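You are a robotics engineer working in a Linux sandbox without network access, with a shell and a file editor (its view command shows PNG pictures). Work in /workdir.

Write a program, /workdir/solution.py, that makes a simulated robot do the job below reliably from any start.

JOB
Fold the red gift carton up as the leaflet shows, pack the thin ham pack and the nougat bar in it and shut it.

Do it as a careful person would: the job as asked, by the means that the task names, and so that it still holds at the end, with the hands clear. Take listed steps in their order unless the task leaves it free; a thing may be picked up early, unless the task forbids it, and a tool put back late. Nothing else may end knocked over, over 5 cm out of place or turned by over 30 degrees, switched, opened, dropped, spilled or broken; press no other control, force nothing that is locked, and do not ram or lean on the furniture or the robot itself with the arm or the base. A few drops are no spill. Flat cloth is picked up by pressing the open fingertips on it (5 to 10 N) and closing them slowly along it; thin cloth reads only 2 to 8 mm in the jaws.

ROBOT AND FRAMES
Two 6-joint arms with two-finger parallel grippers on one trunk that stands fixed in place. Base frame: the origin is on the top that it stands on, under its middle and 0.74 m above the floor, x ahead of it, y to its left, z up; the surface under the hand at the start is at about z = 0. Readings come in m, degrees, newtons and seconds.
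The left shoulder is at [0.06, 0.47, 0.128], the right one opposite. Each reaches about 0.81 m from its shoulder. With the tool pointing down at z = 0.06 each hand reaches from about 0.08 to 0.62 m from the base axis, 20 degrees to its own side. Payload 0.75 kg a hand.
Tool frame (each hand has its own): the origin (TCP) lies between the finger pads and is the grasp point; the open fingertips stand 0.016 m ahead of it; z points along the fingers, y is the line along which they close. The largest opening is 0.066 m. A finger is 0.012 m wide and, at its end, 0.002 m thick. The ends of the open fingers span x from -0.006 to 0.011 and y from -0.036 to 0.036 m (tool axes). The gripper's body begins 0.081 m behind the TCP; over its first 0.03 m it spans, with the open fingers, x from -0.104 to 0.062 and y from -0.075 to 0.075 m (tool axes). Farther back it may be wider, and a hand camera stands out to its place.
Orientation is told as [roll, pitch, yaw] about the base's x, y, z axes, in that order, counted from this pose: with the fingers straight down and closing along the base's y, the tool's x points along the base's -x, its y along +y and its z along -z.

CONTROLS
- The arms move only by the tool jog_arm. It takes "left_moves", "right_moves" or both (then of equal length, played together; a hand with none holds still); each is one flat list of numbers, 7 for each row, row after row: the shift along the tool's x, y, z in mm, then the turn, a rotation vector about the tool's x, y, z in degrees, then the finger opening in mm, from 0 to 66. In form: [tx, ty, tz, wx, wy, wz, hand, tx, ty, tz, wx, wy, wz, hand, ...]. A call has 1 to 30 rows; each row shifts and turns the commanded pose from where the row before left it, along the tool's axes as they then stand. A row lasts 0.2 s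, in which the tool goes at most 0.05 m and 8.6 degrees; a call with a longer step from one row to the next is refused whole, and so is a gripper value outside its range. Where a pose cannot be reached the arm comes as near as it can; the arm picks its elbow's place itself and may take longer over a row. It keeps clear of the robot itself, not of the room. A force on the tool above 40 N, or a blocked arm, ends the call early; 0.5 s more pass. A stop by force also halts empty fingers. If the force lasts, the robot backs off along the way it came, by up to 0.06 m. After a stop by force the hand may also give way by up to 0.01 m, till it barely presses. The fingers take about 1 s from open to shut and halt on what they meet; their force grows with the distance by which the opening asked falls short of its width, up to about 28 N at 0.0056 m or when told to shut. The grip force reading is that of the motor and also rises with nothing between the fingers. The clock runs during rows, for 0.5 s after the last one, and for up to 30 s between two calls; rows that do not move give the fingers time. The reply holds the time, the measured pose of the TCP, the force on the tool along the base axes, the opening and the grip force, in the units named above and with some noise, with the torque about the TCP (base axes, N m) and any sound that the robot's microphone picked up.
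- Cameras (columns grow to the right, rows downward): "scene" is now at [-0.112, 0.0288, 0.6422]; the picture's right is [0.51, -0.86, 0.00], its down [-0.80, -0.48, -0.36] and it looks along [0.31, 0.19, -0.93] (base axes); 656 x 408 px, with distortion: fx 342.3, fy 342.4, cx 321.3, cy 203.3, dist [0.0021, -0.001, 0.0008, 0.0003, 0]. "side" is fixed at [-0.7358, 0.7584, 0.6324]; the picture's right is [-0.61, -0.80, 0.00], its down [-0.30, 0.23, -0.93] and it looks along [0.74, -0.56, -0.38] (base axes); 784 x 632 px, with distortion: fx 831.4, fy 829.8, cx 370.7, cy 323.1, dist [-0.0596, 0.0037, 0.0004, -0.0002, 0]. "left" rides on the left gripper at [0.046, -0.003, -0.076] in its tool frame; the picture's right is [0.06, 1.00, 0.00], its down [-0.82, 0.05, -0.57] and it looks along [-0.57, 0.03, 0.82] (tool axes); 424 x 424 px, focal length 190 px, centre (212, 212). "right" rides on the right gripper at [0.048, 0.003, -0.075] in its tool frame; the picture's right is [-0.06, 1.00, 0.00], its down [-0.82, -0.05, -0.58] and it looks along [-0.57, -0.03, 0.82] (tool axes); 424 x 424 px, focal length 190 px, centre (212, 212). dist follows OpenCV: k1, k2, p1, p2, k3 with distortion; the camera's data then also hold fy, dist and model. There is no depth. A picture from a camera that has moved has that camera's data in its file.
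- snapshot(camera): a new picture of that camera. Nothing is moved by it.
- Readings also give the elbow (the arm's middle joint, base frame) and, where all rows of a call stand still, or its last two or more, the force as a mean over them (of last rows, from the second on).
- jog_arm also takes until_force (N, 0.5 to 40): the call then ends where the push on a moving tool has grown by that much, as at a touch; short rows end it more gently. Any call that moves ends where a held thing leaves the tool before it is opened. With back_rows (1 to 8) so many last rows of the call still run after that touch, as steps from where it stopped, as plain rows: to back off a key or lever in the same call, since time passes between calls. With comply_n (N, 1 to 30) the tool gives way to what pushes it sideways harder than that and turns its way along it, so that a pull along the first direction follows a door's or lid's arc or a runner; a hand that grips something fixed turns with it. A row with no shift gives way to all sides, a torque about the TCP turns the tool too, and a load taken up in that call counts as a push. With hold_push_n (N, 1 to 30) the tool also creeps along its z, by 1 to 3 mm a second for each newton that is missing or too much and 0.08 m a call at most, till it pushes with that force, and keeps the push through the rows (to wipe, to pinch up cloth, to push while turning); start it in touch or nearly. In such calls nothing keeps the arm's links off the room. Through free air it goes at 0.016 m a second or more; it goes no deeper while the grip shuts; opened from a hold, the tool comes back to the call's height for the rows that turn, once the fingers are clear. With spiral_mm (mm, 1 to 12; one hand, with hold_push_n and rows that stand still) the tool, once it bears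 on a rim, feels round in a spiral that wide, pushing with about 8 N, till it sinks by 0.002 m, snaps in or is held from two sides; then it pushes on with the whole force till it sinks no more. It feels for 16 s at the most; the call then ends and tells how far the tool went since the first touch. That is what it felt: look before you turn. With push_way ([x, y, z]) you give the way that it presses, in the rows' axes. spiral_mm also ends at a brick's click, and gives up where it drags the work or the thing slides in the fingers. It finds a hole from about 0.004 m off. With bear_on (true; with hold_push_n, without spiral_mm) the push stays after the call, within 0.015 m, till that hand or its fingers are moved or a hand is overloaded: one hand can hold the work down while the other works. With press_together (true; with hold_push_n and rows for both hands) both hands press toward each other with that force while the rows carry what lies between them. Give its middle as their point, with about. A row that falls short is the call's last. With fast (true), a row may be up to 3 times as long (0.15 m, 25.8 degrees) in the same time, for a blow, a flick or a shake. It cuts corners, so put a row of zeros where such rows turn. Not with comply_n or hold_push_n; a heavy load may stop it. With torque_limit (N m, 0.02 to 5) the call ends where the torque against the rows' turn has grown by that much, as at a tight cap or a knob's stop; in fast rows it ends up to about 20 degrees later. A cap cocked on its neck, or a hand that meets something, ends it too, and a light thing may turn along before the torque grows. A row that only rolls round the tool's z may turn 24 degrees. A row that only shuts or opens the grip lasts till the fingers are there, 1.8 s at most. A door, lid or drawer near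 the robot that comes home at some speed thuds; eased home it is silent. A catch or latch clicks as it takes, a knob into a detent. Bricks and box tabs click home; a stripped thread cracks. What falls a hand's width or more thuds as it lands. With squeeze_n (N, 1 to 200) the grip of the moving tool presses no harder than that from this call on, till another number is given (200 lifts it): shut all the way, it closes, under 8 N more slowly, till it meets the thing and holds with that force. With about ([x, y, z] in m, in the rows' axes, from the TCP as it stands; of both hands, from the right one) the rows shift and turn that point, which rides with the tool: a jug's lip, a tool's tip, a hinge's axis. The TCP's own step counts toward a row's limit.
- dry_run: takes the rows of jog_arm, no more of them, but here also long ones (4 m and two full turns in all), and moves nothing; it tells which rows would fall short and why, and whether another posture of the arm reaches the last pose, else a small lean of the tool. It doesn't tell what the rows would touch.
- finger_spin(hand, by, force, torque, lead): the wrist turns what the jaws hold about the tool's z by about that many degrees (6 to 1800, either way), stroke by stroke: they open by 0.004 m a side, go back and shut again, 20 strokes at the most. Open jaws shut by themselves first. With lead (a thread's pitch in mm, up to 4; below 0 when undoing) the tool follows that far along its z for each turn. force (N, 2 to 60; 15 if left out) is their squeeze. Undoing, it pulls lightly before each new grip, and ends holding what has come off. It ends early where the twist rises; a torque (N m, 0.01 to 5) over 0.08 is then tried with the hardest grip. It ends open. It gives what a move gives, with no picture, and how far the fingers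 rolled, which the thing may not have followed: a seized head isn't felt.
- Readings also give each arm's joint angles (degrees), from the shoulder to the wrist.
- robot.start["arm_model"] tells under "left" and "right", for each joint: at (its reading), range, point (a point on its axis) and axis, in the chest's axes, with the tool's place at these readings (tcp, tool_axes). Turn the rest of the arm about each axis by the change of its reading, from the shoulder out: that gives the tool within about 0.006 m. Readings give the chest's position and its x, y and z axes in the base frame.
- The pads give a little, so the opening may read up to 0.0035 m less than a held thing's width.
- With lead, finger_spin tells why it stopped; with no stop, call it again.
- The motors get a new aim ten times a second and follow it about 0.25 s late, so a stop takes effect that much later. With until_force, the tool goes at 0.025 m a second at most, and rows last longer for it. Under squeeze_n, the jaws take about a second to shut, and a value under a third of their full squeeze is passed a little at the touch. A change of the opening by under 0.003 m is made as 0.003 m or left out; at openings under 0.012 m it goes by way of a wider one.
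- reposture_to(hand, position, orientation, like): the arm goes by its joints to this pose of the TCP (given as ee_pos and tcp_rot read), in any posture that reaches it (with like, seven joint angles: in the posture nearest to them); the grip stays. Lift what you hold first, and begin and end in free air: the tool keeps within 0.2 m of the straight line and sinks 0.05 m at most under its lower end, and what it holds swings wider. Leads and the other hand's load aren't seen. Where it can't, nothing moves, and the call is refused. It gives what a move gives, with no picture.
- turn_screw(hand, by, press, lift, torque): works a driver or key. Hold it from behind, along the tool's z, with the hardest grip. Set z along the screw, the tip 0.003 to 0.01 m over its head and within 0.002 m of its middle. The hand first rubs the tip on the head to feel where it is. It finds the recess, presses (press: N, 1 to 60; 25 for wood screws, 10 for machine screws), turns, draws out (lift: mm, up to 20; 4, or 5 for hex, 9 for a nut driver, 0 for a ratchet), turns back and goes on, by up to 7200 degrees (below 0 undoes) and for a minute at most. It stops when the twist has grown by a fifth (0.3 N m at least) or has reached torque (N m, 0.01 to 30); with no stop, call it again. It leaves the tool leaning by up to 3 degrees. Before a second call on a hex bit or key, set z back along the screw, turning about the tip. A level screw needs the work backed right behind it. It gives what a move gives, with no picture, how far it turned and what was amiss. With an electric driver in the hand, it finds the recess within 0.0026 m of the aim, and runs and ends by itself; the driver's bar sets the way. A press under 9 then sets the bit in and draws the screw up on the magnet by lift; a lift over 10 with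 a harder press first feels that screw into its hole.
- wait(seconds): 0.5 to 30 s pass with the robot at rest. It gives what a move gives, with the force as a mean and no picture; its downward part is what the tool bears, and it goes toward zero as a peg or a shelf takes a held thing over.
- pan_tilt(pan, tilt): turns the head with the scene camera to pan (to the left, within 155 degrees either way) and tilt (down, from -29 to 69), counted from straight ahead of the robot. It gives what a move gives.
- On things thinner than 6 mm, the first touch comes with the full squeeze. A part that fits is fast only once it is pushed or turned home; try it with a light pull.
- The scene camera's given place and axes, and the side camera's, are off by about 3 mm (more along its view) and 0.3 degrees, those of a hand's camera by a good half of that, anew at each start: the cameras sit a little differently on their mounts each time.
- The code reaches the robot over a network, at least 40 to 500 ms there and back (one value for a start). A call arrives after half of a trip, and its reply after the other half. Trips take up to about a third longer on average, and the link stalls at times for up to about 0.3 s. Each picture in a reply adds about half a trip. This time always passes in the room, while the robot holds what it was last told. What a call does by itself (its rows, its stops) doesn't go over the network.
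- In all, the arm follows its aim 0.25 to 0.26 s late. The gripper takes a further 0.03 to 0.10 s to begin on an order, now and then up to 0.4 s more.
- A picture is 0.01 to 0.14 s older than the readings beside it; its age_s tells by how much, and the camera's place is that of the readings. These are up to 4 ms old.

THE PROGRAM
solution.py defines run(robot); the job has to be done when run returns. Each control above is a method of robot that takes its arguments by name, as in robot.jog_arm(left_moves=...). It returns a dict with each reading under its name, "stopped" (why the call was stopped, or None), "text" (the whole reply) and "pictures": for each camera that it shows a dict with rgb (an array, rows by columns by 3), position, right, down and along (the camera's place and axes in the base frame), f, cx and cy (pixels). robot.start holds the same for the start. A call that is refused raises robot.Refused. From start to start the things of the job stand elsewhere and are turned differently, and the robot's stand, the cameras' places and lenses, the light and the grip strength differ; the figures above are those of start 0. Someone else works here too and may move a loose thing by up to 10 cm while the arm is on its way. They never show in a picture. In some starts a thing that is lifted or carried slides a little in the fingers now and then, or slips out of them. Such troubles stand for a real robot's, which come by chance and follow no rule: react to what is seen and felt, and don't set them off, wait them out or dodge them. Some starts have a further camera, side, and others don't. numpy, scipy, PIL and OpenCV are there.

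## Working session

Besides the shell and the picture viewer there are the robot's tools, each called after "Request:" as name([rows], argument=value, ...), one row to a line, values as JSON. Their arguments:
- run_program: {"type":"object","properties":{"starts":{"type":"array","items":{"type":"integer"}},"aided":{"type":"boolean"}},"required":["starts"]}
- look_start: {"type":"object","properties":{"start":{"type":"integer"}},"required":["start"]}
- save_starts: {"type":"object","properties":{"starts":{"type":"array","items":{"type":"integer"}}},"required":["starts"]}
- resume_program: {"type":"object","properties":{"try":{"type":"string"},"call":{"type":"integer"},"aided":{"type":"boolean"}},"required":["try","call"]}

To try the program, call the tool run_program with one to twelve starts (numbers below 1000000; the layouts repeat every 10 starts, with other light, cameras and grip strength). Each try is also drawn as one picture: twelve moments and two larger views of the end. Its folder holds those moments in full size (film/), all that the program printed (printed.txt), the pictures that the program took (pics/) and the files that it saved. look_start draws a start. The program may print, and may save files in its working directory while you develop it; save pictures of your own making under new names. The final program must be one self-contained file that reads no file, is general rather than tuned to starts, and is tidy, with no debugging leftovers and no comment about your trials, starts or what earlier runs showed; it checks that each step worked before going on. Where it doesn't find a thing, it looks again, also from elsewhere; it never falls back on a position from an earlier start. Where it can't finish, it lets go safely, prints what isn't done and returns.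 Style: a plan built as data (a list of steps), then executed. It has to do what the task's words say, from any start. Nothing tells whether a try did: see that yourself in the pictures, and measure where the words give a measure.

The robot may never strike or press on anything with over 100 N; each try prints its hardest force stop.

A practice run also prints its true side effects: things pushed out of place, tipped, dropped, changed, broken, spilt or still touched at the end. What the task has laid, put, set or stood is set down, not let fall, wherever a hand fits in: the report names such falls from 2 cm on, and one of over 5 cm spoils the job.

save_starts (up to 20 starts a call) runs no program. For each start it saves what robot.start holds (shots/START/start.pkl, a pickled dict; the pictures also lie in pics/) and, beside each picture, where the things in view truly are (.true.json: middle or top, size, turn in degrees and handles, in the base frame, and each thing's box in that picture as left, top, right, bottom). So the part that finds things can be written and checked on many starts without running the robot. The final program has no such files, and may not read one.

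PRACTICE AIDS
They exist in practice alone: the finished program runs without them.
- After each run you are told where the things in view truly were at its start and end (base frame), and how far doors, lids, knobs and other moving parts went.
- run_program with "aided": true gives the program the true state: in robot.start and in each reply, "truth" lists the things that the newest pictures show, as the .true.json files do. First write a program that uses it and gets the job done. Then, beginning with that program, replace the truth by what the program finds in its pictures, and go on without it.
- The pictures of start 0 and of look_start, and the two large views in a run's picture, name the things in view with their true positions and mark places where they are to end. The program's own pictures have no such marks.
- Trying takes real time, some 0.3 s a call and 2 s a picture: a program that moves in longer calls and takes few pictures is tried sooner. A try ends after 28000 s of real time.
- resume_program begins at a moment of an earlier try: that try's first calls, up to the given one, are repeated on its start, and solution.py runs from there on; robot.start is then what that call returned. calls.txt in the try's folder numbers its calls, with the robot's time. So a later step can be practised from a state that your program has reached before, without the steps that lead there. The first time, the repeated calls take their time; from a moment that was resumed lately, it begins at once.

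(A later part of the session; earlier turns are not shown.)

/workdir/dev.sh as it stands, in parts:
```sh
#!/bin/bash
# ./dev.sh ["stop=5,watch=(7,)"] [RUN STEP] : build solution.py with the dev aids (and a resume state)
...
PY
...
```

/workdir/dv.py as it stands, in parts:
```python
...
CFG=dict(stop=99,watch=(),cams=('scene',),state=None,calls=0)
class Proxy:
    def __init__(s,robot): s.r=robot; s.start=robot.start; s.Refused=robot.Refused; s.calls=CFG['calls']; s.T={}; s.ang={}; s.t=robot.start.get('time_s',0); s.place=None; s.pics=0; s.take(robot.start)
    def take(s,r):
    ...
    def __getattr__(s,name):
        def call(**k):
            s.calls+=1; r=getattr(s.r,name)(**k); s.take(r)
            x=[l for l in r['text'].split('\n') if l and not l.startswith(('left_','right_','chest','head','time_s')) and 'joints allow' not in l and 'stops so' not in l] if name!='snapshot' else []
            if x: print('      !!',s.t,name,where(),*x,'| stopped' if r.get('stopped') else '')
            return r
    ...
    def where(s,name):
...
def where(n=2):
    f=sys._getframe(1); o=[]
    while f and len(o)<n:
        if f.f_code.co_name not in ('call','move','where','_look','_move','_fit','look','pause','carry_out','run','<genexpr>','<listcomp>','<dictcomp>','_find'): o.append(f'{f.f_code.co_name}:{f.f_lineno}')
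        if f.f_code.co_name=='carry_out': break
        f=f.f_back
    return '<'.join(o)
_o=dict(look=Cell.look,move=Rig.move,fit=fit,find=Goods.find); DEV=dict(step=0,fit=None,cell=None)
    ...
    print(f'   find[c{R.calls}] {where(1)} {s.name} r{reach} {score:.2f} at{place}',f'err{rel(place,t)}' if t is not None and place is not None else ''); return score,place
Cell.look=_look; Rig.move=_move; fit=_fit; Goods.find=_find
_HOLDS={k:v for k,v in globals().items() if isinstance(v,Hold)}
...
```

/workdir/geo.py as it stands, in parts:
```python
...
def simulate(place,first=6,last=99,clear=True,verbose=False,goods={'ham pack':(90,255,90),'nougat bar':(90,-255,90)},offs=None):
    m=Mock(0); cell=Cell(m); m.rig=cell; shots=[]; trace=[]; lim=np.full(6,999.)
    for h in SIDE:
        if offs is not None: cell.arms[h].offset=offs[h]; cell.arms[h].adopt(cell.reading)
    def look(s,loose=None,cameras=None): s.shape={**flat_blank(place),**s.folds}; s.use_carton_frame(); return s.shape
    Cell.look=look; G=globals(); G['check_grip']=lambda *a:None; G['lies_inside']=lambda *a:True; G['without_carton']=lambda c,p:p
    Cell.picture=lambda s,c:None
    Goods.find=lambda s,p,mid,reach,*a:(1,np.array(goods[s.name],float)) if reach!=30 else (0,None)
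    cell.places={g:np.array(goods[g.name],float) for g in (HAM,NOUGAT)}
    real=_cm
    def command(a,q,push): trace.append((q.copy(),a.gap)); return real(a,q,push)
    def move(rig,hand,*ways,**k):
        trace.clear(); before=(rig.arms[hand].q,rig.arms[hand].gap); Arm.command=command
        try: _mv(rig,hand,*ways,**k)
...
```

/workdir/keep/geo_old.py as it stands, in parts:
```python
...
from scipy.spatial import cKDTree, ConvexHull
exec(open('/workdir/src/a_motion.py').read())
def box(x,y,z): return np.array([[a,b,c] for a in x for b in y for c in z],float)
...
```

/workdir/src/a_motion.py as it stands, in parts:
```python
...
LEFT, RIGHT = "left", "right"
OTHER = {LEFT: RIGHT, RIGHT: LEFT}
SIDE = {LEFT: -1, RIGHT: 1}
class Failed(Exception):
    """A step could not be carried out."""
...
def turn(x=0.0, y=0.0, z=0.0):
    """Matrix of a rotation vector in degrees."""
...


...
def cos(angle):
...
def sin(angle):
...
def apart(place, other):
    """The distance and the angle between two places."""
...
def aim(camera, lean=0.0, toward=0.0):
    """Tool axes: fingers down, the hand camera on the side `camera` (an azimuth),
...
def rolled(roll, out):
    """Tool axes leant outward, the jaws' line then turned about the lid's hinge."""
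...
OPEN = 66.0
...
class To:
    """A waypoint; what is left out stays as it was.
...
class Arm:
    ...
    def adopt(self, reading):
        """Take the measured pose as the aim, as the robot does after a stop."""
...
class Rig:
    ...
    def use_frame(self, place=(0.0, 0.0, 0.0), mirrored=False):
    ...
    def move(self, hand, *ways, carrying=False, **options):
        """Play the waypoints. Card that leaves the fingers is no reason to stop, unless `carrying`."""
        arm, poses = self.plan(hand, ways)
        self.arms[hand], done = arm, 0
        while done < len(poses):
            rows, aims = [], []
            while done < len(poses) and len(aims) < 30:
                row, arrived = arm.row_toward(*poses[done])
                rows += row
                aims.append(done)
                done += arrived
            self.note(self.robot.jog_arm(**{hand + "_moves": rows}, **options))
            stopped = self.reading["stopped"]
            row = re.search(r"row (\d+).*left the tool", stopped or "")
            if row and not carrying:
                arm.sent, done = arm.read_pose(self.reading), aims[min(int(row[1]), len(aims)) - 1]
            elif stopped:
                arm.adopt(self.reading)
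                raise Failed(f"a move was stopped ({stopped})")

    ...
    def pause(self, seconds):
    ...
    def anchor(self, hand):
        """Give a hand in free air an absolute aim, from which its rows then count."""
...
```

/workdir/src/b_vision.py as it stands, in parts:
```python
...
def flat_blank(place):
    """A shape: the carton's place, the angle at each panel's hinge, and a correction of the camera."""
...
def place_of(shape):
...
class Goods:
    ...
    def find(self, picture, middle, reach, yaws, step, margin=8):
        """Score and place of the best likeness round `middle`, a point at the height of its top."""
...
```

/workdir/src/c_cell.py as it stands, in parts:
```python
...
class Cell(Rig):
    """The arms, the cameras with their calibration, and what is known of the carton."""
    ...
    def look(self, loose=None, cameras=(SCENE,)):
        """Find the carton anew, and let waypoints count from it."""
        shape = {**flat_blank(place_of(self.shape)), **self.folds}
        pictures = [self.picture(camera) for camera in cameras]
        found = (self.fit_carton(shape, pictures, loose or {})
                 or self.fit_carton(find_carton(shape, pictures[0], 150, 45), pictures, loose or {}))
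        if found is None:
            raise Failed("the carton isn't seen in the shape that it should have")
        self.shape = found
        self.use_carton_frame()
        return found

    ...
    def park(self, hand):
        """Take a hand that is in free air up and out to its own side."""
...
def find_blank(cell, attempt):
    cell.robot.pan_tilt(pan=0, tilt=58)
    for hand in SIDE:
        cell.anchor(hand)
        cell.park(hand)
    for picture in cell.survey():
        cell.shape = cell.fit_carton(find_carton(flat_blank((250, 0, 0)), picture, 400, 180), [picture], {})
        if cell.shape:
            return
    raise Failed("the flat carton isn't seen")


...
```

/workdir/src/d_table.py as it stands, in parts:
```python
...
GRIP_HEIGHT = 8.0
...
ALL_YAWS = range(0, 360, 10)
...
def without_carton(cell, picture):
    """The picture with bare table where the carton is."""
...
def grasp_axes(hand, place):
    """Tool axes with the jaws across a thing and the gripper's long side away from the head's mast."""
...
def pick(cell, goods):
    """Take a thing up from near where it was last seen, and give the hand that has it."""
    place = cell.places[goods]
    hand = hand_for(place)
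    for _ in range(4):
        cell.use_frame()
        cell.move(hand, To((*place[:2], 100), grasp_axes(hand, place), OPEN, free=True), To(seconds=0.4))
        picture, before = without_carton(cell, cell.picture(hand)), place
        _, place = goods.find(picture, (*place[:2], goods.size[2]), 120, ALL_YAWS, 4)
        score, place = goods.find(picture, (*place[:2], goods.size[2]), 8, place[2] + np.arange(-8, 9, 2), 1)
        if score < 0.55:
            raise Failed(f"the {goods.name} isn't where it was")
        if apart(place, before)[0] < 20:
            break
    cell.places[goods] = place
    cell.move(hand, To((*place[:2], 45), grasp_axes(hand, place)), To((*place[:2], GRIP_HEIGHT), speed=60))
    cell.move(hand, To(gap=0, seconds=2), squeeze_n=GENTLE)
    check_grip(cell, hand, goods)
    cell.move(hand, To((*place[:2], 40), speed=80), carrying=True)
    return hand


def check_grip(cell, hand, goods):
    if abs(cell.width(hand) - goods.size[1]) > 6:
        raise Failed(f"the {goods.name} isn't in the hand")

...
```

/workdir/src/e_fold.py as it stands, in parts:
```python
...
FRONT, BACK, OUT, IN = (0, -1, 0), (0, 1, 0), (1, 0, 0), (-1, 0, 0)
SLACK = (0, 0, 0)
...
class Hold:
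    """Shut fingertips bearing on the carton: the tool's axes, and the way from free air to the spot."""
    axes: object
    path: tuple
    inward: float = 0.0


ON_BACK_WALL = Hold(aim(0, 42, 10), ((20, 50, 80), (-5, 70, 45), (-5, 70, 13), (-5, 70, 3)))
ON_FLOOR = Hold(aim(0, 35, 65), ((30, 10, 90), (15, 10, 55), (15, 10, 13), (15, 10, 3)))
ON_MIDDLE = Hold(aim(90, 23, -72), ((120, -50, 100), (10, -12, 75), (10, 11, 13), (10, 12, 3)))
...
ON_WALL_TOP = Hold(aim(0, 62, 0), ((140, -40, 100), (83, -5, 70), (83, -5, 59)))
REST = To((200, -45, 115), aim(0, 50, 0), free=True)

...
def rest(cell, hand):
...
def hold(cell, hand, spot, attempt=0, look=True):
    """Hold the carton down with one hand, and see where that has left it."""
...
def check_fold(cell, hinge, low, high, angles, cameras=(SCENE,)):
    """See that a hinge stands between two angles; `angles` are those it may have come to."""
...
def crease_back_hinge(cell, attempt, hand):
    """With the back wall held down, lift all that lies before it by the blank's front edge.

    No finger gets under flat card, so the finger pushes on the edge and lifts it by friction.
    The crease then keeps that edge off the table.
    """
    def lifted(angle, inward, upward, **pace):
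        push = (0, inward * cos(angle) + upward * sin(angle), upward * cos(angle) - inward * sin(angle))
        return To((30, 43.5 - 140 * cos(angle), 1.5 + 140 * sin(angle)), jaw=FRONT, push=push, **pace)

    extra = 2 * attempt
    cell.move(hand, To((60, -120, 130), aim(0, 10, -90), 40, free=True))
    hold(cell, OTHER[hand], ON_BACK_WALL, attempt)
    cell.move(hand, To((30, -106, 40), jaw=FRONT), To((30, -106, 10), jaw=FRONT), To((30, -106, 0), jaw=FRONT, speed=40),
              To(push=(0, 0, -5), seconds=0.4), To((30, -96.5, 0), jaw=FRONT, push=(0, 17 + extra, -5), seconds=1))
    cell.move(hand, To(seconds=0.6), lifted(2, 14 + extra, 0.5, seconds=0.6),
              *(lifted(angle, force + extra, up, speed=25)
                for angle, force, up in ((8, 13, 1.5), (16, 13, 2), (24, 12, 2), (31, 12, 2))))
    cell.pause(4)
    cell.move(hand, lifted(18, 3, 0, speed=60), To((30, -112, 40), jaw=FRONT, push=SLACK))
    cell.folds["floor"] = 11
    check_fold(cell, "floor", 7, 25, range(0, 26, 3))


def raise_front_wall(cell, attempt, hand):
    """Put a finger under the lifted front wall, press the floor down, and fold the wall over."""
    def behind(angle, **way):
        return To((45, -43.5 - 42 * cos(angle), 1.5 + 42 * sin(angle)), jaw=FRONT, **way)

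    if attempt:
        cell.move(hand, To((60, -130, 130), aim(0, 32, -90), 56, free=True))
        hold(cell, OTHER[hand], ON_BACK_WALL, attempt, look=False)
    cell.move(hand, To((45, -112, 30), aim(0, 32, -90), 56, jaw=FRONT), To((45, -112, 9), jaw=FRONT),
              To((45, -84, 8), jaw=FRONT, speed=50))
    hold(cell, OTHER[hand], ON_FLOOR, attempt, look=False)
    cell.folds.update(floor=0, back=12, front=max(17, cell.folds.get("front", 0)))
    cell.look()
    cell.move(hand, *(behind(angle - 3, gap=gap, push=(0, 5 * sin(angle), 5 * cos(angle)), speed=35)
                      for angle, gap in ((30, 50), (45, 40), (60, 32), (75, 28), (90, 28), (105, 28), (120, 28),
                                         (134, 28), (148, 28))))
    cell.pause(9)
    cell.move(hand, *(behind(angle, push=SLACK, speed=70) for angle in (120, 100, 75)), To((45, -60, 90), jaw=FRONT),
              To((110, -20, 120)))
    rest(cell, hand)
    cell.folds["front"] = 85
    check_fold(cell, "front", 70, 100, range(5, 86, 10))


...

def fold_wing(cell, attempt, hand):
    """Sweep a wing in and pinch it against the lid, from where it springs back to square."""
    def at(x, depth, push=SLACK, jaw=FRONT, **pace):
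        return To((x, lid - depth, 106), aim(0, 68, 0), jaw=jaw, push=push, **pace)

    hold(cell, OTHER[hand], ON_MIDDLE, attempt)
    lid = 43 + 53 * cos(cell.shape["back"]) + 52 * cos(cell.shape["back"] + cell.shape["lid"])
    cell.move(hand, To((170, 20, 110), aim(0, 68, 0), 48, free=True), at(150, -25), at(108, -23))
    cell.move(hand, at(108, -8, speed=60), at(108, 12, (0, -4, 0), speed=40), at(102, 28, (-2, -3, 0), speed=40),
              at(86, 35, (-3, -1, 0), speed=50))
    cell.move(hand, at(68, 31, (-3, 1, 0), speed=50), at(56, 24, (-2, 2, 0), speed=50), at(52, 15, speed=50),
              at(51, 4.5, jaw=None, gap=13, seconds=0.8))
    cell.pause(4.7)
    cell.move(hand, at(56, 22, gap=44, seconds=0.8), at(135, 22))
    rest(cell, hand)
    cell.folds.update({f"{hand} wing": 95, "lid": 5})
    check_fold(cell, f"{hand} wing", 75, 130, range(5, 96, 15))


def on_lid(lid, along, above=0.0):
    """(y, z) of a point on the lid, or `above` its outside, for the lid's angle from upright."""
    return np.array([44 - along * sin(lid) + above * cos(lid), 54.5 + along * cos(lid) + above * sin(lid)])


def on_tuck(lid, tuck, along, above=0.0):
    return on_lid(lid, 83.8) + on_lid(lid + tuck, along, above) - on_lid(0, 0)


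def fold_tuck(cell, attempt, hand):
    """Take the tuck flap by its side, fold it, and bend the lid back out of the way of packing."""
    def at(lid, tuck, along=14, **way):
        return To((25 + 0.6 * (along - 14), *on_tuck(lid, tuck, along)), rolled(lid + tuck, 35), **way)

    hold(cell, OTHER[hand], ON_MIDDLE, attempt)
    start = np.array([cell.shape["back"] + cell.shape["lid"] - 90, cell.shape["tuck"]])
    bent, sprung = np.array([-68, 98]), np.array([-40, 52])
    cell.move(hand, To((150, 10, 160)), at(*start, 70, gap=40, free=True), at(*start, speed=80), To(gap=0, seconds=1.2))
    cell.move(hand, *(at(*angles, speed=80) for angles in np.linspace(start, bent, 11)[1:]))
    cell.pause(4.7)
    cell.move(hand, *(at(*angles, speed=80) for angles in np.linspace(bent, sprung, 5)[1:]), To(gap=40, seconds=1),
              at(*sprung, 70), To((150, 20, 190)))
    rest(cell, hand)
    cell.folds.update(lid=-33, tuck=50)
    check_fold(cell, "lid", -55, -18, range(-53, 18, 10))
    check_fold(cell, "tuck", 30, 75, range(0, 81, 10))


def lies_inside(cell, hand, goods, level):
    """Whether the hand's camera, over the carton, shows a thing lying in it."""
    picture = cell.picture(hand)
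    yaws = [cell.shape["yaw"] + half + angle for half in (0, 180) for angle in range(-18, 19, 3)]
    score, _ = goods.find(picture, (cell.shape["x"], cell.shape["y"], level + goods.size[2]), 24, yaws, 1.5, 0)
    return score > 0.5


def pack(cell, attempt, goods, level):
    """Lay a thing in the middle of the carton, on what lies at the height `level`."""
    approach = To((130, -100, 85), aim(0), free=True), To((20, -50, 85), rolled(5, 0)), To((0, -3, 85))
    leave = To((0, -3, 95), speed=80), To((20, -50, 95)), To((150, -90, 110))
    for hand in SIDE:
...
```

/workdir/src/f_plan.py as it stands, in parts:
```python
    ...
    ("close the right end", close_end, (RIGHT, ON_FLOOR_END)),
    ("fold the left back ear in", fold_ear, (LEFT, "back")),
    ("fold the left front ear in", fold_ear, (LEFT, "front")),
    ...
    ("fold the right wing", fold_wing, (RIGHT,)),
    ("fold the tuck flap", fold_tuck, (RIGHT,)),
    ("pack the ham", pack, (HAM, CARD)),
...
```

View /workdir/v/m.png

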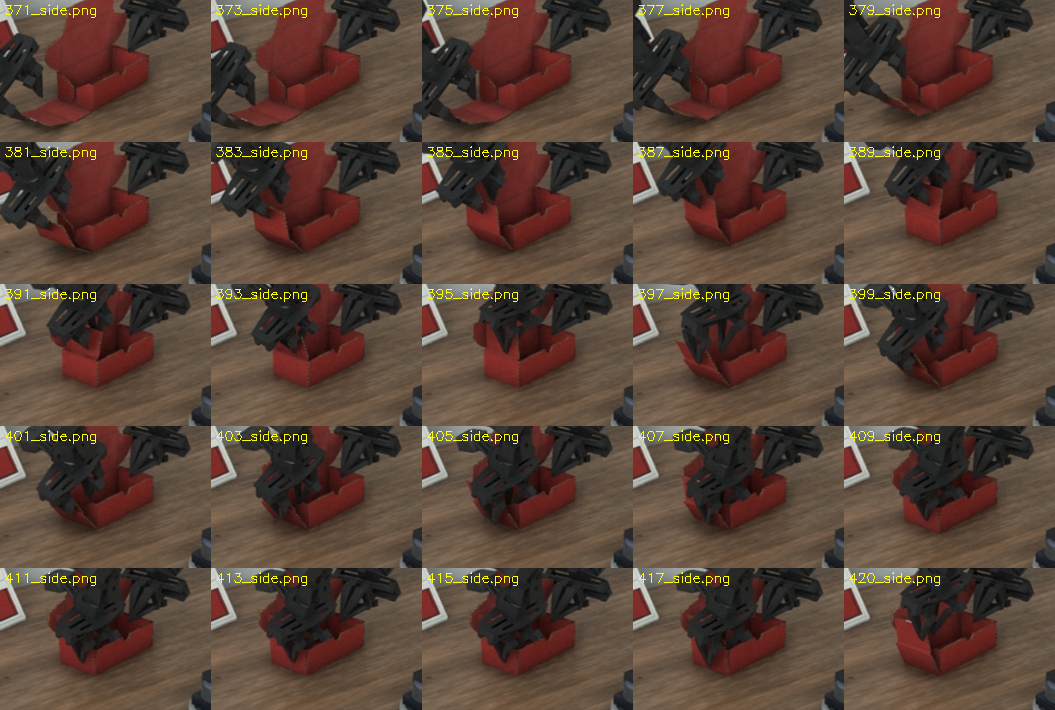

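```bash
cd /workdir && cat > ed.py <<'EOF'
def sub(p,*pairs):
    p='/workdir/src/'+p if '.' not in p[:-3] and not p.startswith('/') and p[1]=='_' else p
    s=open(p).read()
    for a,b in zip(pairs[::2],pairs[1::2]):
        assert s.count(a)==1,(p,s.count(a),a)
        s=s.replace(a,b)
    open(p,'w').write(s)
def between(p,a,b,new):
    p='/workdir/src/'+p if p[1]=='_' else p
    s=open(p).read(); i=s.index(a); j=s.index(b,i) if b else len(s); open(p,'w').write(s[:i]+new+s[j:])
EOF
python - <<'EOF'
from ed import *
sub('a_motion.py',"""                arm.adopt(self.reading)
                raise Failed(f"a move was stopped ({stopped})")""","""                for arm in self.arms.values():
                    arm.adopt(self.reading)
                raise Failed(f"a move was stopped ({stopped[:90]})")""")
sub('c_cell.py',"""        shape = {**flat_blank(place_of(self.shape)), **self.folds}
""","""        shape = {**flat_blank(place_of(self.shape)), **self.folds}
        if shape["back"] < 30 and not any(spot and spot.on_floor for spot in self.holds.values()):
            shape.update(floor=shape["back"], back=0)       # it rests on the lid, with the floor in the air
""")
sub('e_fold.py',"""    inward: float = 0.0
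""","""    inward: float = 0.0
    on_floor: bool = True
""","(-5, 70, 13), (-5, 70, 3)))","(-5, 70, 13), (-5, 70, 3)), on_floor=False)",
"REST = To((200, -45, 115), aim(0, 50, 0), free=True)","REST = To((200, -45, 115), aim(0, 50, 0), OPEN, free=True)",
"""    cell.folds["floor"] = 11
""","""    cell.folds["back"] = 11
""","""    cell.folds.update(floor=0, back=12, front=max(17, cell.folds.get("front", 0)))
""","""    cell.folds["front"] = max(17, cell.folds.get("front", 0))
""",'check_fold(cell, "front", 70, 100, range(5, 86, 10))','check_fold(cell, "front", 50, 100, range(5, 86, 10))')
between('e_fold.py','def fold_wing(','def lies_inside','''def on_lid(lid, along, above=0.0):
    """(y, z) of a point on the lid, or `above` its outside, for the lid's angle from upright."""
    return np.array([44 - along * sin(lid) + above * cos(lid), 54.5 + along * cos(lid) + above * sin(lid)])


def on_tuck(lid, tuck, along, above=0.0):
    return on_lid(lid, 83.8) + on_lid(lid + tuck, along, above) - on_lid(0, 0)


def lid_lean(cell):
    return cell.shape["back"] + cell.shape["lid"] - 90


def bend_lid(cell, attempt, hand, bent, rests):
    """Take the tuck flap by its side and hold the lid and the flap at the angles `bent`,
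    from where they spring back to `rests`."""
    def at(lid, tuck, along=14, **way):
        return To((25 + 0.6 * (along - 14), *on_tuck(lid, tuck, along)), rolled(lid + tuck, 35), **way)

    def sweep(start, end):
        count = int(np.abs(np.subtract(end, start)).max() / 10) + 2
        return [at(*angles, speed=80) for angles in np.linspace(start, end, count)[1:]]

    hold(cell, OTHER[hand], ON_MIDDLE, attempt)
    start, sprung = (lid_lean(cell), cell.shape["tuck"]), np.add(rests, 0.15 * np.subtract(bent, rests))
    cell.move(hand, To((150, 10, 160)), at(*start, 70, gap=40, free=True), at(*start, speed=80), To(gap=0, seconds=1.2))
    cell.move(hand, *sweep(start, bent))
    cell.pause(4.7)
    cell.move(hand, *sweep(bent, sprung), To(gap=40, seconds=1), at(*sprung, 70), To((150, 20, 190)))
    rest(cell, hand)
    cell.folds.update(lid=rests[0], tuck=rests[1])
    check_fold(cell, "lid", rests[0] - 20, rests[0] + 12, range(-53, 18, 10))
    check_fold(cell, "tuck", rests[1] - 20, rests[1] + 25, range(0, 81, 10))


def fold_wing(cell, attempt, hand):
    """Sweep a wing in and pinch it against the lid, from where it springs back to square."""
    def at(x, depth, push=SLACK, jaw=FRONT, **pace):
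        return To((x, *on_lid(lean, 52, -depth)), rolled(lean, 68), jaw=jaw, push=turn(x=lean) @ push, **pace)

    hold(cell, OTHER[hand], ON_MIDDLE, attempt)
    lean = lid_lean(cell)
    cell.move(hand, at(170, -10, gap=48, free=True), at(150, -25), at(108, -23))
    cell.move(hand, at(108, -8, speed=60), at(108, 12, (0, -4, 0), speed=40), at(102, 28, (-2, -3, 0), speed=40),
              at(86, 35, (-3, -1, 0), speed=50))
    cell.move(hand, at(68, 31, (-3, 1, 0), speed=50), at(56, 24, (-2, 2, 0), speed=50), at(52, 15, speed=50),
              at(51, 4.5, jaw=None, gap=13, seconds=0.8))
    cell.pause(4.7)
    cell.move(hand, at(56, 22, gap=44, seconds=0.8), at(135, 22))
    rest(cell, hand)
    cell.folds[f"{hand} wing"] = 95
    check_fold(cell, f"{hand} wing", 75, 130, range(5, 96, 15))


''')
sub('f_plan.py','''    ("fold the left back ear in"''','''    ("lean the lid back", bend_lid, (LEFT, (-32, 0), (-17, 0))),
    ("fold the left back ear in"''','fold_tuck, (RIGHT,)),','bend_lid, (RIGHT, (-68, 98), (-33, 50))),',
"            cell.park(hand)\n","            cell.anchor(hand)\n            cell.park(hand)\n")
between('d_table.py','    for _ in range(4):\n        cell.use_frame()','    cell.move(hand, To(gap=0, seconds=2)','''    cell.use_frame()
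    height = 100
    for _ in range(8):
        cell.move(hand, To((*place[:2], height), grasp_axes(hand, place), OPEN, free=True), To(seconds=0.4))
        picture, before = without_carton(cell, cell.picture(hand)), place
        _, place = goods.find(picture, (*place[:2], goods.size[2]), 120, ALL_YAWS, 4)
        score, place = goods.find(picture, (*place[:2], goods.size[2]), 8, place[2] + np.arange(-8, 9, 2), 1)
        if score < 0.55 and height == 100:
            raise Failed(f"the {goods.name} isn't where it was")
        if score < 0.55:
            place, height = before, 100
        elif apart(place, before)[0] > 10:
            height = 100
        elif height == 100:
            height = 30
        else:
            break
    cell.places[goods] = place
    cell.move(hand, To((*place[:2], 28), grasp_axes(hand, place)), To((*place[:2], GRIP_HEIGHT), speed=60))
''')
sub('dv.py',"Cell.look=_look;","""_o['picture']=Cell.picture; _o['check']=check_fold; PICS=[]
def _picture(s,camera):
    p=_o['picture'](s,camera); R=s.robot; R.news_ang={k:R.T[n]['now'] for n,k in TRUE.items() if n in R.T}
    PICS.append(dict(n=R.snaps,cam=camera,step=DEV['step'],where=where(3),position=p.position,axes=p.axes,joints=getattr(p,'joints',None),shape=s.shape,folds=dict(s.folds),true=R.news_ang,place=R.where('red gift carton'),call=R.calls)); pickle.dump(PICS,open('pics.pkl','wb')); return p
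def _check(cell,*a,**k):
    if CFG.get('hands'): [cell.picture(h) for h in SIDE if not cell.holds[h]]
    return _o['check'](cell,*a,**k)
Cell.picture=_picture; check_fold=_check
Cell.look=_look;""","s.pics=0;","s.snaps=0;","s.calls+=1; r=","s.calls+=1; s.snaps+=name=='snapshot'; r=","'_find')","'_find','_check','_picture')")
EOF
python geo.py | grep -v "shut_lid" | head -70; ./dev.sh "hands=1"
```

```text
6 crease the back wall's hinge
   FAIL ("crease the back wall's hinge", ['crease_back_hinge:95', 'check_fold:66'], 'the floor stands at 0 degrees')
7 raise the front wall
8 raise the back wall
  18 raise_back_wall:131 r n=34 free r.fingerB/lid:5@34 r.fingerB/tuck:-1@34
9 fold the right back ear in
  30 fold_ear:156 r n=27 free r.fingerA/Rbe:-1@21 r.fingerA/Ro:4@23
10 fold the right front ear in
  34 fold_ear:156 r n=22 free r.fingerB/Rfe:-1@17 r.fingerB/Ro:4@17
11 lift the right end flap
  38 lift_end_flap:175 r n=40 free r.fingerA/Ri:4@40 r.fingerB/table:-0@40 r.fingerB/Ri:0@40
12 close the right end
  43 hold:53<close_end:196 l n=12 l.rail/Lw:2@5
  44 close_end:198 r n=16 free r.fingerB/Ri:1@16
  49 close_end:206 r n=8 r.dummy/tuck:-1@7
  50 close_end:208 r n=8 r.dummy/tuck:-1@8
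  51 close_end:209 r n=10 r.dummy/tuck:-1@1
  52 close_end:210 r n=15 r.dummy/tuck:-1@3
13 lean the lid back
  54 release:34<rest:38<hold:45 l n=10 l.rail/Lw:2@5
  57 hold:53<bend_lid:248 r n=15 r.cam/lid:2@9
  58 bend_lid:250 l n=31 free l.fingerA/tuck:-1@31 l.fingerB/tuck:-0@31
14 fold the left back ear in
  62 fold_ear:156 l n=28 free l.fingerB/Lbe:-1@23 l.fingerB/Lo:4@23
15 fold the left front ear in
  66 fold_ear:156 l n=24 free l.fingerA/Lfe:-1@19 l.fingerA/Lo:4@19
  67 fold_ear:158 l n=9 l.fingerB/r.rail:6@9
  68 fold_ear:161 l n=10 l.fingerB/r.rail:7@1
16 lift the left end flap
  70 lift_end_flap:175 l n=41 free l.fingerA/table:-0@39 l.fingerB/Li:4@39 l.fingerA/Li:0@41
17 close the left end
  76 close_end:198 l n=17 free l.fingerA/Li:1@17
  81 close_end:206 l n=8 l.dummy/tuck:4@7
18 fold the left wing
19 fold the right wing
20 fold the tuck flap
  103 bend_lid:250 r n=40 free r.fingerB/tuck:-1@40 r.fingerA/tuck:-0@40
  104 bend_lid:251 r n=10 r.rail/tuck:-1@10 r.rail/Rw:1@10
  105 bend_lid:253 r n=18 r.rail/tuck:3@1
21 pack the ham
22 pack the nougat
23 shut the lid
([("crease the back wall's hinge", ['crease_back_hinge:95', 'check_fold:66'], 'the floor stands at 0 degrees')], 621, 183, array([87.3, 20.2, 23.9, 44.4, 10.4, 11.1]))
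```

```bash
cd /workdir && python - <<'EOF'
from ed import *
sub('/workdir/geo.py',"G['check_grip']=lambda *a:None;","G['check_grip']=G['check_fold']=lambda *a:None;")
EOF
```

```text
(no output)
```

Request:
run_program(starts=[0,1,4], aided=true)

```text
start 0: the program ran to its end; ended at 1144 s after 433 calls; force stops 1, the hardest at 40 N; side effects: none; picture: runs/046_start0/film.png
truly, at the start (base frame, m): red gift carton middle [0.316, 0.006, 0.002], turned -80.0 degrees; thin ham pack middle [0.217, 0.285, 0.009], turned -9.0 degrees; red gift carton inside top [0.32, 0.006, 0.003], turned -80.0 degrees; nougat bar middle [0.104, -0.055, 0.008], turned 67.0 degrees; red gift carton right outer wall middle [0.336, -0.105, 0.002], turned to -0.0 degrees (shut 90.0, open 0.0); red gift carton right wall top middle [0.341, -0.135, 0.002], turned to -0.0 degrees (shut 90.0, open 0.0); red gift carton right inner wall middle [0.346, -0.163, 0.002], turned to -0.0 degrees (shut 90.0, open 0.0); red gift carton right back ear middle [0.401, -0.082, 0.002], turned to 0.0 degrees (shut 90.0, open 0.0); red gift carton right front ear middle [0.267, -0.106, 0.002], turned to -0.0 degrees (shut 90.0, open 0.0); red gift carton back wall middle [0.385, 0.018, 0.002], turned to -0.0 degrees (shut 90.0, open 0.0); red gift carton front wall middle [0.247, -0.007, 0.002], turned to 0.0 degrees (shut 90.0, open 0.0); gift box leaflet middle [0.626, 0.24, 0.133], turned -75.0 degrees; red gift carton right lid wing middle [0.469, -0.062, 0.002], turned to 0.0 degrees (shut 90.0, open 0.0); red gift carton lid middle [0.452, 0.03, 0.002], turned to -0.0 degrees (shut 90.0, open 0.0); red gift carton left inner wall middle [0.286, 0.174, 0.002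], turned to -0.0 degrees (shut 90.0, open 0.0); red gift carton left lid wing middle [0.435, 0.122, 0.002], turned to 0.0 degrees (shut 90.0, open 0.0)
truly, at the end (base frame, m): red gift carton middle [0.314, -0.016, 0.002], turned -91.0 degrees; thin ham pack middle [0.317, -0.012, 0.012], turned -92.0 degrees; red gift carton inside top [0.318, -0.016, 0.003], turned -91.0 degrees; nougat bar middle [0.316, -0.013, 0.028], turned 89.0 degrees; barrel lid middle [0.31, -0.455, 0.014], turned -90.0 degrees; round nozzle middle [0.215, -0.488, 0.029], turned -90.0 degrees; red gift carton right lid wing middle [0.364, -0.091, 0.1], turned to 90.9 degrees (shut 90.0, open 0.0); sealing ring middle [0.31, -0.54, 0.005], turned -90.0 degrees; red gift carton right wall top middle [0.313, -0.099, 0.054], turned to 94.0 degrees (shut 90.0, open 0.0); star nozzle middle [0.215, -0.553, 0.029], turned -90.0 degrees; red gift carton right outer wall middle [0.312, -0.102, 0.028], turned to 89.5 degrees (shut 90.0, open 0.0); red gift carton right back ear middle [0.338, -0.099, 0.027], turned to 89.3 degrees (shut 90.0, open 0.0); red gift carton right inner wall middle [0.313, -0.095, 0.028], turned to 85.2 degrees (shut 90.0, open 0.0); red gift carton right front ear middle [0.287, -0.098, 0.027], turned to 89.3 degrees (shut 90.0, open 0.0); red gift carton left lid wing middle [0.367, 0.056, 0.1], turned to 94.0 degrees (shut 90.0, open 0.0); red gift carton left wall top middle [0.316, 0.067, 0.055], turned to 89.9 degrees (shut 90.0, open 0.0)
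truly, parts that move: red gift carton right outer wall turns from 90 (shut) to 0 (open) degrees: -0 at the start, -0 to 90.8 on the way, 89.5 at the end; red gift carton right wall top turns from 90 (shut) to 0 (open) degrees: -0 at the start, -0 to 95.1 on the way, 94 at the end; red gift carton right inner wall turns from 90 (shut) to 0 (open) degrees: -0 at the start, -0 to 109.4 on the way, 85.2 at the end; red gift carton right back ear turns from 90 (shut) to 0 (open) degrees: 0 at the start, -1.1 to 159.7 on the way, 89.3 at the end; red gift carton right front ear turns from 90 (shut) to 0 (open) degrees: -0 at the start, -20 to 158.3 on the way, 89.3 at the end; red gift carton back wall turns from 90 (shut) to 0 (open) degrees: -0 at the start, -0 to 91.4 on the way, 89.3 at the end; red gift carton front wall turns from 90 (shut) to 0 (open) degrees: 0 at the start, 0 to 143.3 on the way, 89.3 at the end; red gift carton right lid wing turns from 90 (shut) to 0 (open) degrees: 0 at the start, 0 to 162.6 on the way, 90.9 at the end
NOT DONE shut the lid

start 1: the program ran to its end; ended at 315 s after 136 calls; force stops 0; side effects: none; picture: runs/046_start1/film.png
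truly, at the start (base frame, m): red gift carton middle [0.255, 0.159, 0.002], turned -147.0 degrees; thin ham pack middle [0.17, 0.354, 0.009], turned -167.0 degrees; red gift carton inside top [0.257, 0.156, 0.003], turned -147.0 degrees; nougat bar middle [0.089, -0.177, 0.008], turned 37.0 degrees; red gift carton right lid wing middle [0.252, -0.008, 0.002], turned to 0.0 degrees (shut 90.0, open 0.0); red gift carton lid middle [0.331, 0.043, 0.002], turned to -0.0 degrees (shut 90.0, open 0.0); red gift carton tuck flap middle [0.366, -0.011, 0.002], turned to -0.0 degrees (shut 90.0, open 0.0); red gift carton right back ear middle [0.208, 0.046, 0.002], turned to 0.0 degrees (shut 90.0, open 0.0); red gift carton back wall middle [0.293, 0.1, 0.002], turned to -0.0 degrees (shut 90.0, open 0.0); red gift carton left lid wing middle [0.408, 0.094, 0.002], turned to 0.0 degrees (shut 90.0, open 0.0); red gift carton right outer wall middle [0.161, 0.097, 0.002], turned to -0.0 degrees (shut 90.0, open 0.0); red gift carton right wall top middle [0.136, 0.081, 0.002], turned to -0.0 degrees (shut 90.0, open 0.0); red gift carton left back ear middle [0.377, 0.157, 0.002], turned to 0.0 degrees (shut 90.0, open 0.0); red gift carton right inner wall middle [0.111, 0.065, 0.002], turned to -0.0 degrees (shut 90.0, open 0.0); red gift carton right front ear middle [0.133, 0.161, 0.002], turned to -0.0 degrees (shut 90.0, open 0.0); red gift carton front wall middle [0.216, 0.217, 0.002], turned to 0.0 degrees (shut 90.0, open 0.0)
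truly, at the end (base frame, m): red gift carton middle [0.255, 0.159, 0.002], turned -147.0 degrees; thin ham pack middle [0.17, 0.354, 0.009], turned -167.0 degrees; red gift carton inside top [0.257, 0.156, 0.003], turned -147.0 degrees; nougat bar middle [0.026, -0.189, 0.008], turned 91.0 degrees; barrel lid middle [0.31, -0.405, 0.014], turned -90.0 degrees; red gift carton left front ear middle [0.302, 0.271, 0.002], turned to -0.0 degrees (shut 90.0, open 0.0); round nozzle middle [0.215, -0.438, 0.029], turned -90.0 degrees; red gift carton left wall top middle [0.374, 0.237, 0.002], turned to -0.0 degrees (shut 90.0, open 0.0); red gift carton left outer wall middle [0.349, 0.221, 0.002], turned to -0.0 degrees (shut 90.0, open 0.0); red gift carton left inner wall middle [0.398, 0.253, 0.002], turned to -0.0 degrees (shut 90.0, open 0.0); sealing ring middle [0.31, -0.49, 0.005], turned -90.0 degrees; red gift carton front wall middle [0.216, 0.217, 0.002], turned to 0.0 degrees (shut 90.0, open 0.0); star nozzle middle [0.215, -0.503, 0.029], turned -90.0 degrees; nozzle block middle [0.215, -0.533, 0.027], turned -90.0 degrees; red gift carton left back ear middle [0.377, 0.157, 0.002], turned to 0.0 degrees (shut 90.0, open 0.0); nozzle holder middle [0.312, -0.572, 0.016], turned -80.0 degrees
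truly, parts that move: red gift carton right lid wing turns from 90 (shut) to 0 (open) degrees: 0 at the start, 0 to 0 on the way, 0 at the end; red gift carton lid turns from 90 (shut) to 0 (open) degrees: -0 at the start, -0 to -0 on the way, -0 at the end; red gift carton tuck flap turns from 90 (shut) to 0 (open) degrees: -0 at the start, -0 to -0 on the way, -0 at the end; red gift carton right back ear turns from 90 (shut) to 0 (open) degrees: 0 at the start, 0 to 0 on the way, 0 at the end; red gift carton back wall turns from 90 (shut) to 0 (open) degrees: -0 at the start, -0 to -0 on the way, -0 at the end; red gift carton left lid wing turns from 90 (shut) to 0 (open) degrees: 0 at the start, 0 to 0 on the way, 0 at the end; red gift carton right outer wall turns from 90 (shut) to 0 (open) degrees: -0 at the start, -0 to -0 on the way, -0 at the end; red gift carton right wall top turns from 90 (shut) to 0 (open) degrees: -0 at the start, -0 to -0 on the way, -0 at the end
NOT DONE put the ham pack aside

start 4: the program ran to its end; ended at 1266 s after 436 calls; force stops 0; side effects: none; picture: runs/046_start4/film.png
truly, at the start (base frame, m): red gift carton middle [0.231, 0.181, 0.002], turned 82.0 degrees; thin ham pack middle [0.265, 0.525, 0.009], turned -87.0 degrees; red gift carton inside top [0.227, 0.181, 0.003], turned 82.0 degrees; nougat bar middle [0.285, -0.136, 0.008], turned -24.0 degrees; sealing ring middle [0.31, -0.49, 0.005], turned -90.0 degrees; barrel lid middle [0.31, -0.405, 0.014], turned -90.0 degrees; nozzle holder middle [0.312, -0.572, 0.016], turned -80.0 degrees; round nozzle middle [0.215, -0.437, 0.029], turned -90.0 degrees; star nozzle middle [0.215, -0.502, 0.029], turned -90.0 degrees;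 nozzle block middle [0.215, -0.532, 0.027], turned -90.0 degrees; flat nozzle middle [0.215, -0.567, 0.029], turned -90.0 degrees; red gift carton right inner wall middle [0.254, 0.351, 0.002], turned to -0.0 degrees (shut 90.0, open 0.0); red gift carton right wall top middle [0.25, 0.322, 0.002], turned to -0.0 degrees (shut 90.0, open 0.0); red gift carton right outer wall middle [0.246, 0.292, 0.002], turned to -0.0 degrees (shut 90.0, open 0.0); red gift carton right front ear middle [0.312, 0.272, 0.002], turned to -0.0 degrees (shut 90.0, open 0.0); red gift carton right back ear middle [0.177, 0.29, 0.002], turned to 0.0 degrees (shut 90.0, open 0.0)
truly, at the end (base frame, m): red gift carton middle [0.274, -0.007, 0.002], turned -88.0 degrees; thin ham pack middle [0.265, 0.525, 0.009], turned -87.0 degrees; red gift carton inside top [0.278, -0.007, 0.003], turned -88.0 degrees; nougat bar middle [0.083, -0.257, 0.008], turned 90.0 degrees; barrel lid middle [0.31, -0.405, 0.014], turned -90.0 degrees; round nozzle middle [0.215, -0.437, 0.029], turned -90.0 degrees; sealing ring middle [0.31, -0.49, 0.005], turned -90.0 degrees; star nozzle middle [0.215, -0.502, 0.029], turned -90.0 degrees; red gift carton left inner wall middle [0.27, 0.126, 0.045], turned to 41.8 degrees (shut 90.0, open 0.0); red gift carton right lid wing middle [0.324, -0.099, 0.096], turned to 0.6 degrees (shut 90.0, open 0.0); red gift carton left lid wing middle [0.319, 0.088, 0.096], turned to -0.1 degrees (shut 90.0, open 0.0); red gift carton left wall top middle [0.27, 0.132, 0.017], turned to 52.0 degrees (shut 90.0, open 0.0); nozzle block middle [0.215, -0.532, 0.027], turned -90.0 degrees; nozzle holder middle [0.312, -0.572, 0.016], turned -80.0 degrees; flat nozzle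 middle [0.215, -0.567, 0.029], turned -90.0 degrees; red gift carton right wall top middle [0.276, -0.089, 0.054], turned to 94.0 degrees (shut 90.0, open 0.0)
truly, parts that move: red gift carton right inner wall turns from 90 (shut) to 0 (open) degrees: -0 at the start, -0 to 109.6 on the way, 85.3 at the end; red gift carton right wall top turns from 90 (shut) to 0 (open) degrees: -0 at the start, -0.1 to 95.4 on the way, 94 at the end; red gift carton right outer wall turns from 90 (shut) to 0 (open) degrees: -0 at the start, -0.1 to 90.7 on the way, 89.5 at the end; red gift carton right front ear turns from 90 (shut) to 0 (open) degrees: -0 at the start, -24.3 to 156.9 on the way, 89.3 at the end; red gift carton right back ear turns from 90 (shut) to 0 (open) degrees: 0 at the start, -1.1 to 155.9 on the way, 89.3 at the end; red gift carton front wall turns from 90 (shut) to 0 (open) degrees: 0 at the start, 0 to 144.9 on the way, 90.6 at the end; red gift carton right lid wing turns from 90 (shut) to 0 (open) degrees: 0 at the start, -0.1 to 1.5 on the way, 0.6 at the end; red gift carton back wall turns from 90 (shut) to 0 (open) degrees: -0 at the start, -0.1 to 90 on the way, 89.9 at the end
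NOT DONE close the left end
```

```bash
cd /workdir; cat > sm.sh <<'EOF'
#!/bin/bash
# compact summary of runs: ./sm.sh 046 047
for r in "$@"; do for d in /workdir/runs/$r*; do echo "== ${d##*/}"; grep -E "^Attempt|^DONE|^NOT DONE|^CRASH|^STOP|Error|^The |FAILED|!!" $d/log.txt | grep -v "heard: click *$" | cut -c1-${W:-170}; done; done
EOF
chmod +x sm.sh; ./sm.sh 046 047 048
```

```text
== 046_start0
Attempt 1 to put the nougat bar aside failed: the nougat bar isn't where it was.
      !! 729.7 jog_arm fold_ear:1145 stopped in row 25 (right hand): the force on the tool passed its limit at 40 N (the readings are from after the stop); the commanded 
Attempt 1 to fold the left front ear in failed: a move was stopped (stopped in row 25 (right hand): the force on the tool passed its limit at 40 N (the readin).
Attempt 1 to shut the lid failed: the holding hand is off its spot.
Attempt 2 to shut the lid failed: the holding hand is off its spot.
Attempt 3 to shut the lid failed: the holding hand is off its spot.
Attempt 4 to shut the lid failed: the holding hand is off its spot.
NOT DONE from shut the lid
== 046_start1
      !! 145.0 jog_arm pick:833<put_aside:891 left hand out of reach, approached as far as the arm can: row 4 (row 4: the arm would meet the robot's body; short by 0.01 m
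      !! 146.4 jog_arm pick:848<put_aside:891 left hand out of reach, approached as far as the arm can: row 2 (row 2: the arm would meet the robot's body; short by 0.01 m
Attempt 1 to put the ham pack aside failed: the ham pack isn't in the hand.
      !! 173.2 jog_arm pick:833<put_aside:891 left hand out of reach, approached as far as the arm can: row 4 (row 4: the arm would meet the robot's body; short by 0.011 
      !! 174.6 jog_arm pick:848<put_aside:891 left hand out of reach, approached as far as the arm can: row 2 (row 2: the arm would meet the robot's body; short by 0.01 m
Attempt 2 to put the ham pack aside failed: the ham pack isn't in the hand.
Attempt 3 to put the ham pack aside failed: the ham pack isn't seen.
Attempt 4 to put the ham pack aside failed: the ham pack isn't seen.
NOT DONE from put the ham pack aside
== 046_start4
Attempt 1 to slide the blank between the arms failed: the blank doesn't come to the work place.
      !! 1007.5 jog_arm close_end:1195 stopped in row 8 (left hand): the held thing left the tool; the commanded pose is now the measured one | stopped
Attempt 1 to close the left end failed: the left end hasn't clicked home.
Attempt 2 to close the left end failed: the left end hasn't clicked home.
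Attempt 3 to close the left end failed: the left end hasn't clicked home.
Attempt 4 to close the left end failed: the left end hasn't clicked home.
NOT DONE from close the left end
== 047*
== 048*grep: /workdir/runs/047*/log.txt: No such file or directory
grep: /workdir/runs/048*/log.txt: No such file or directory
```

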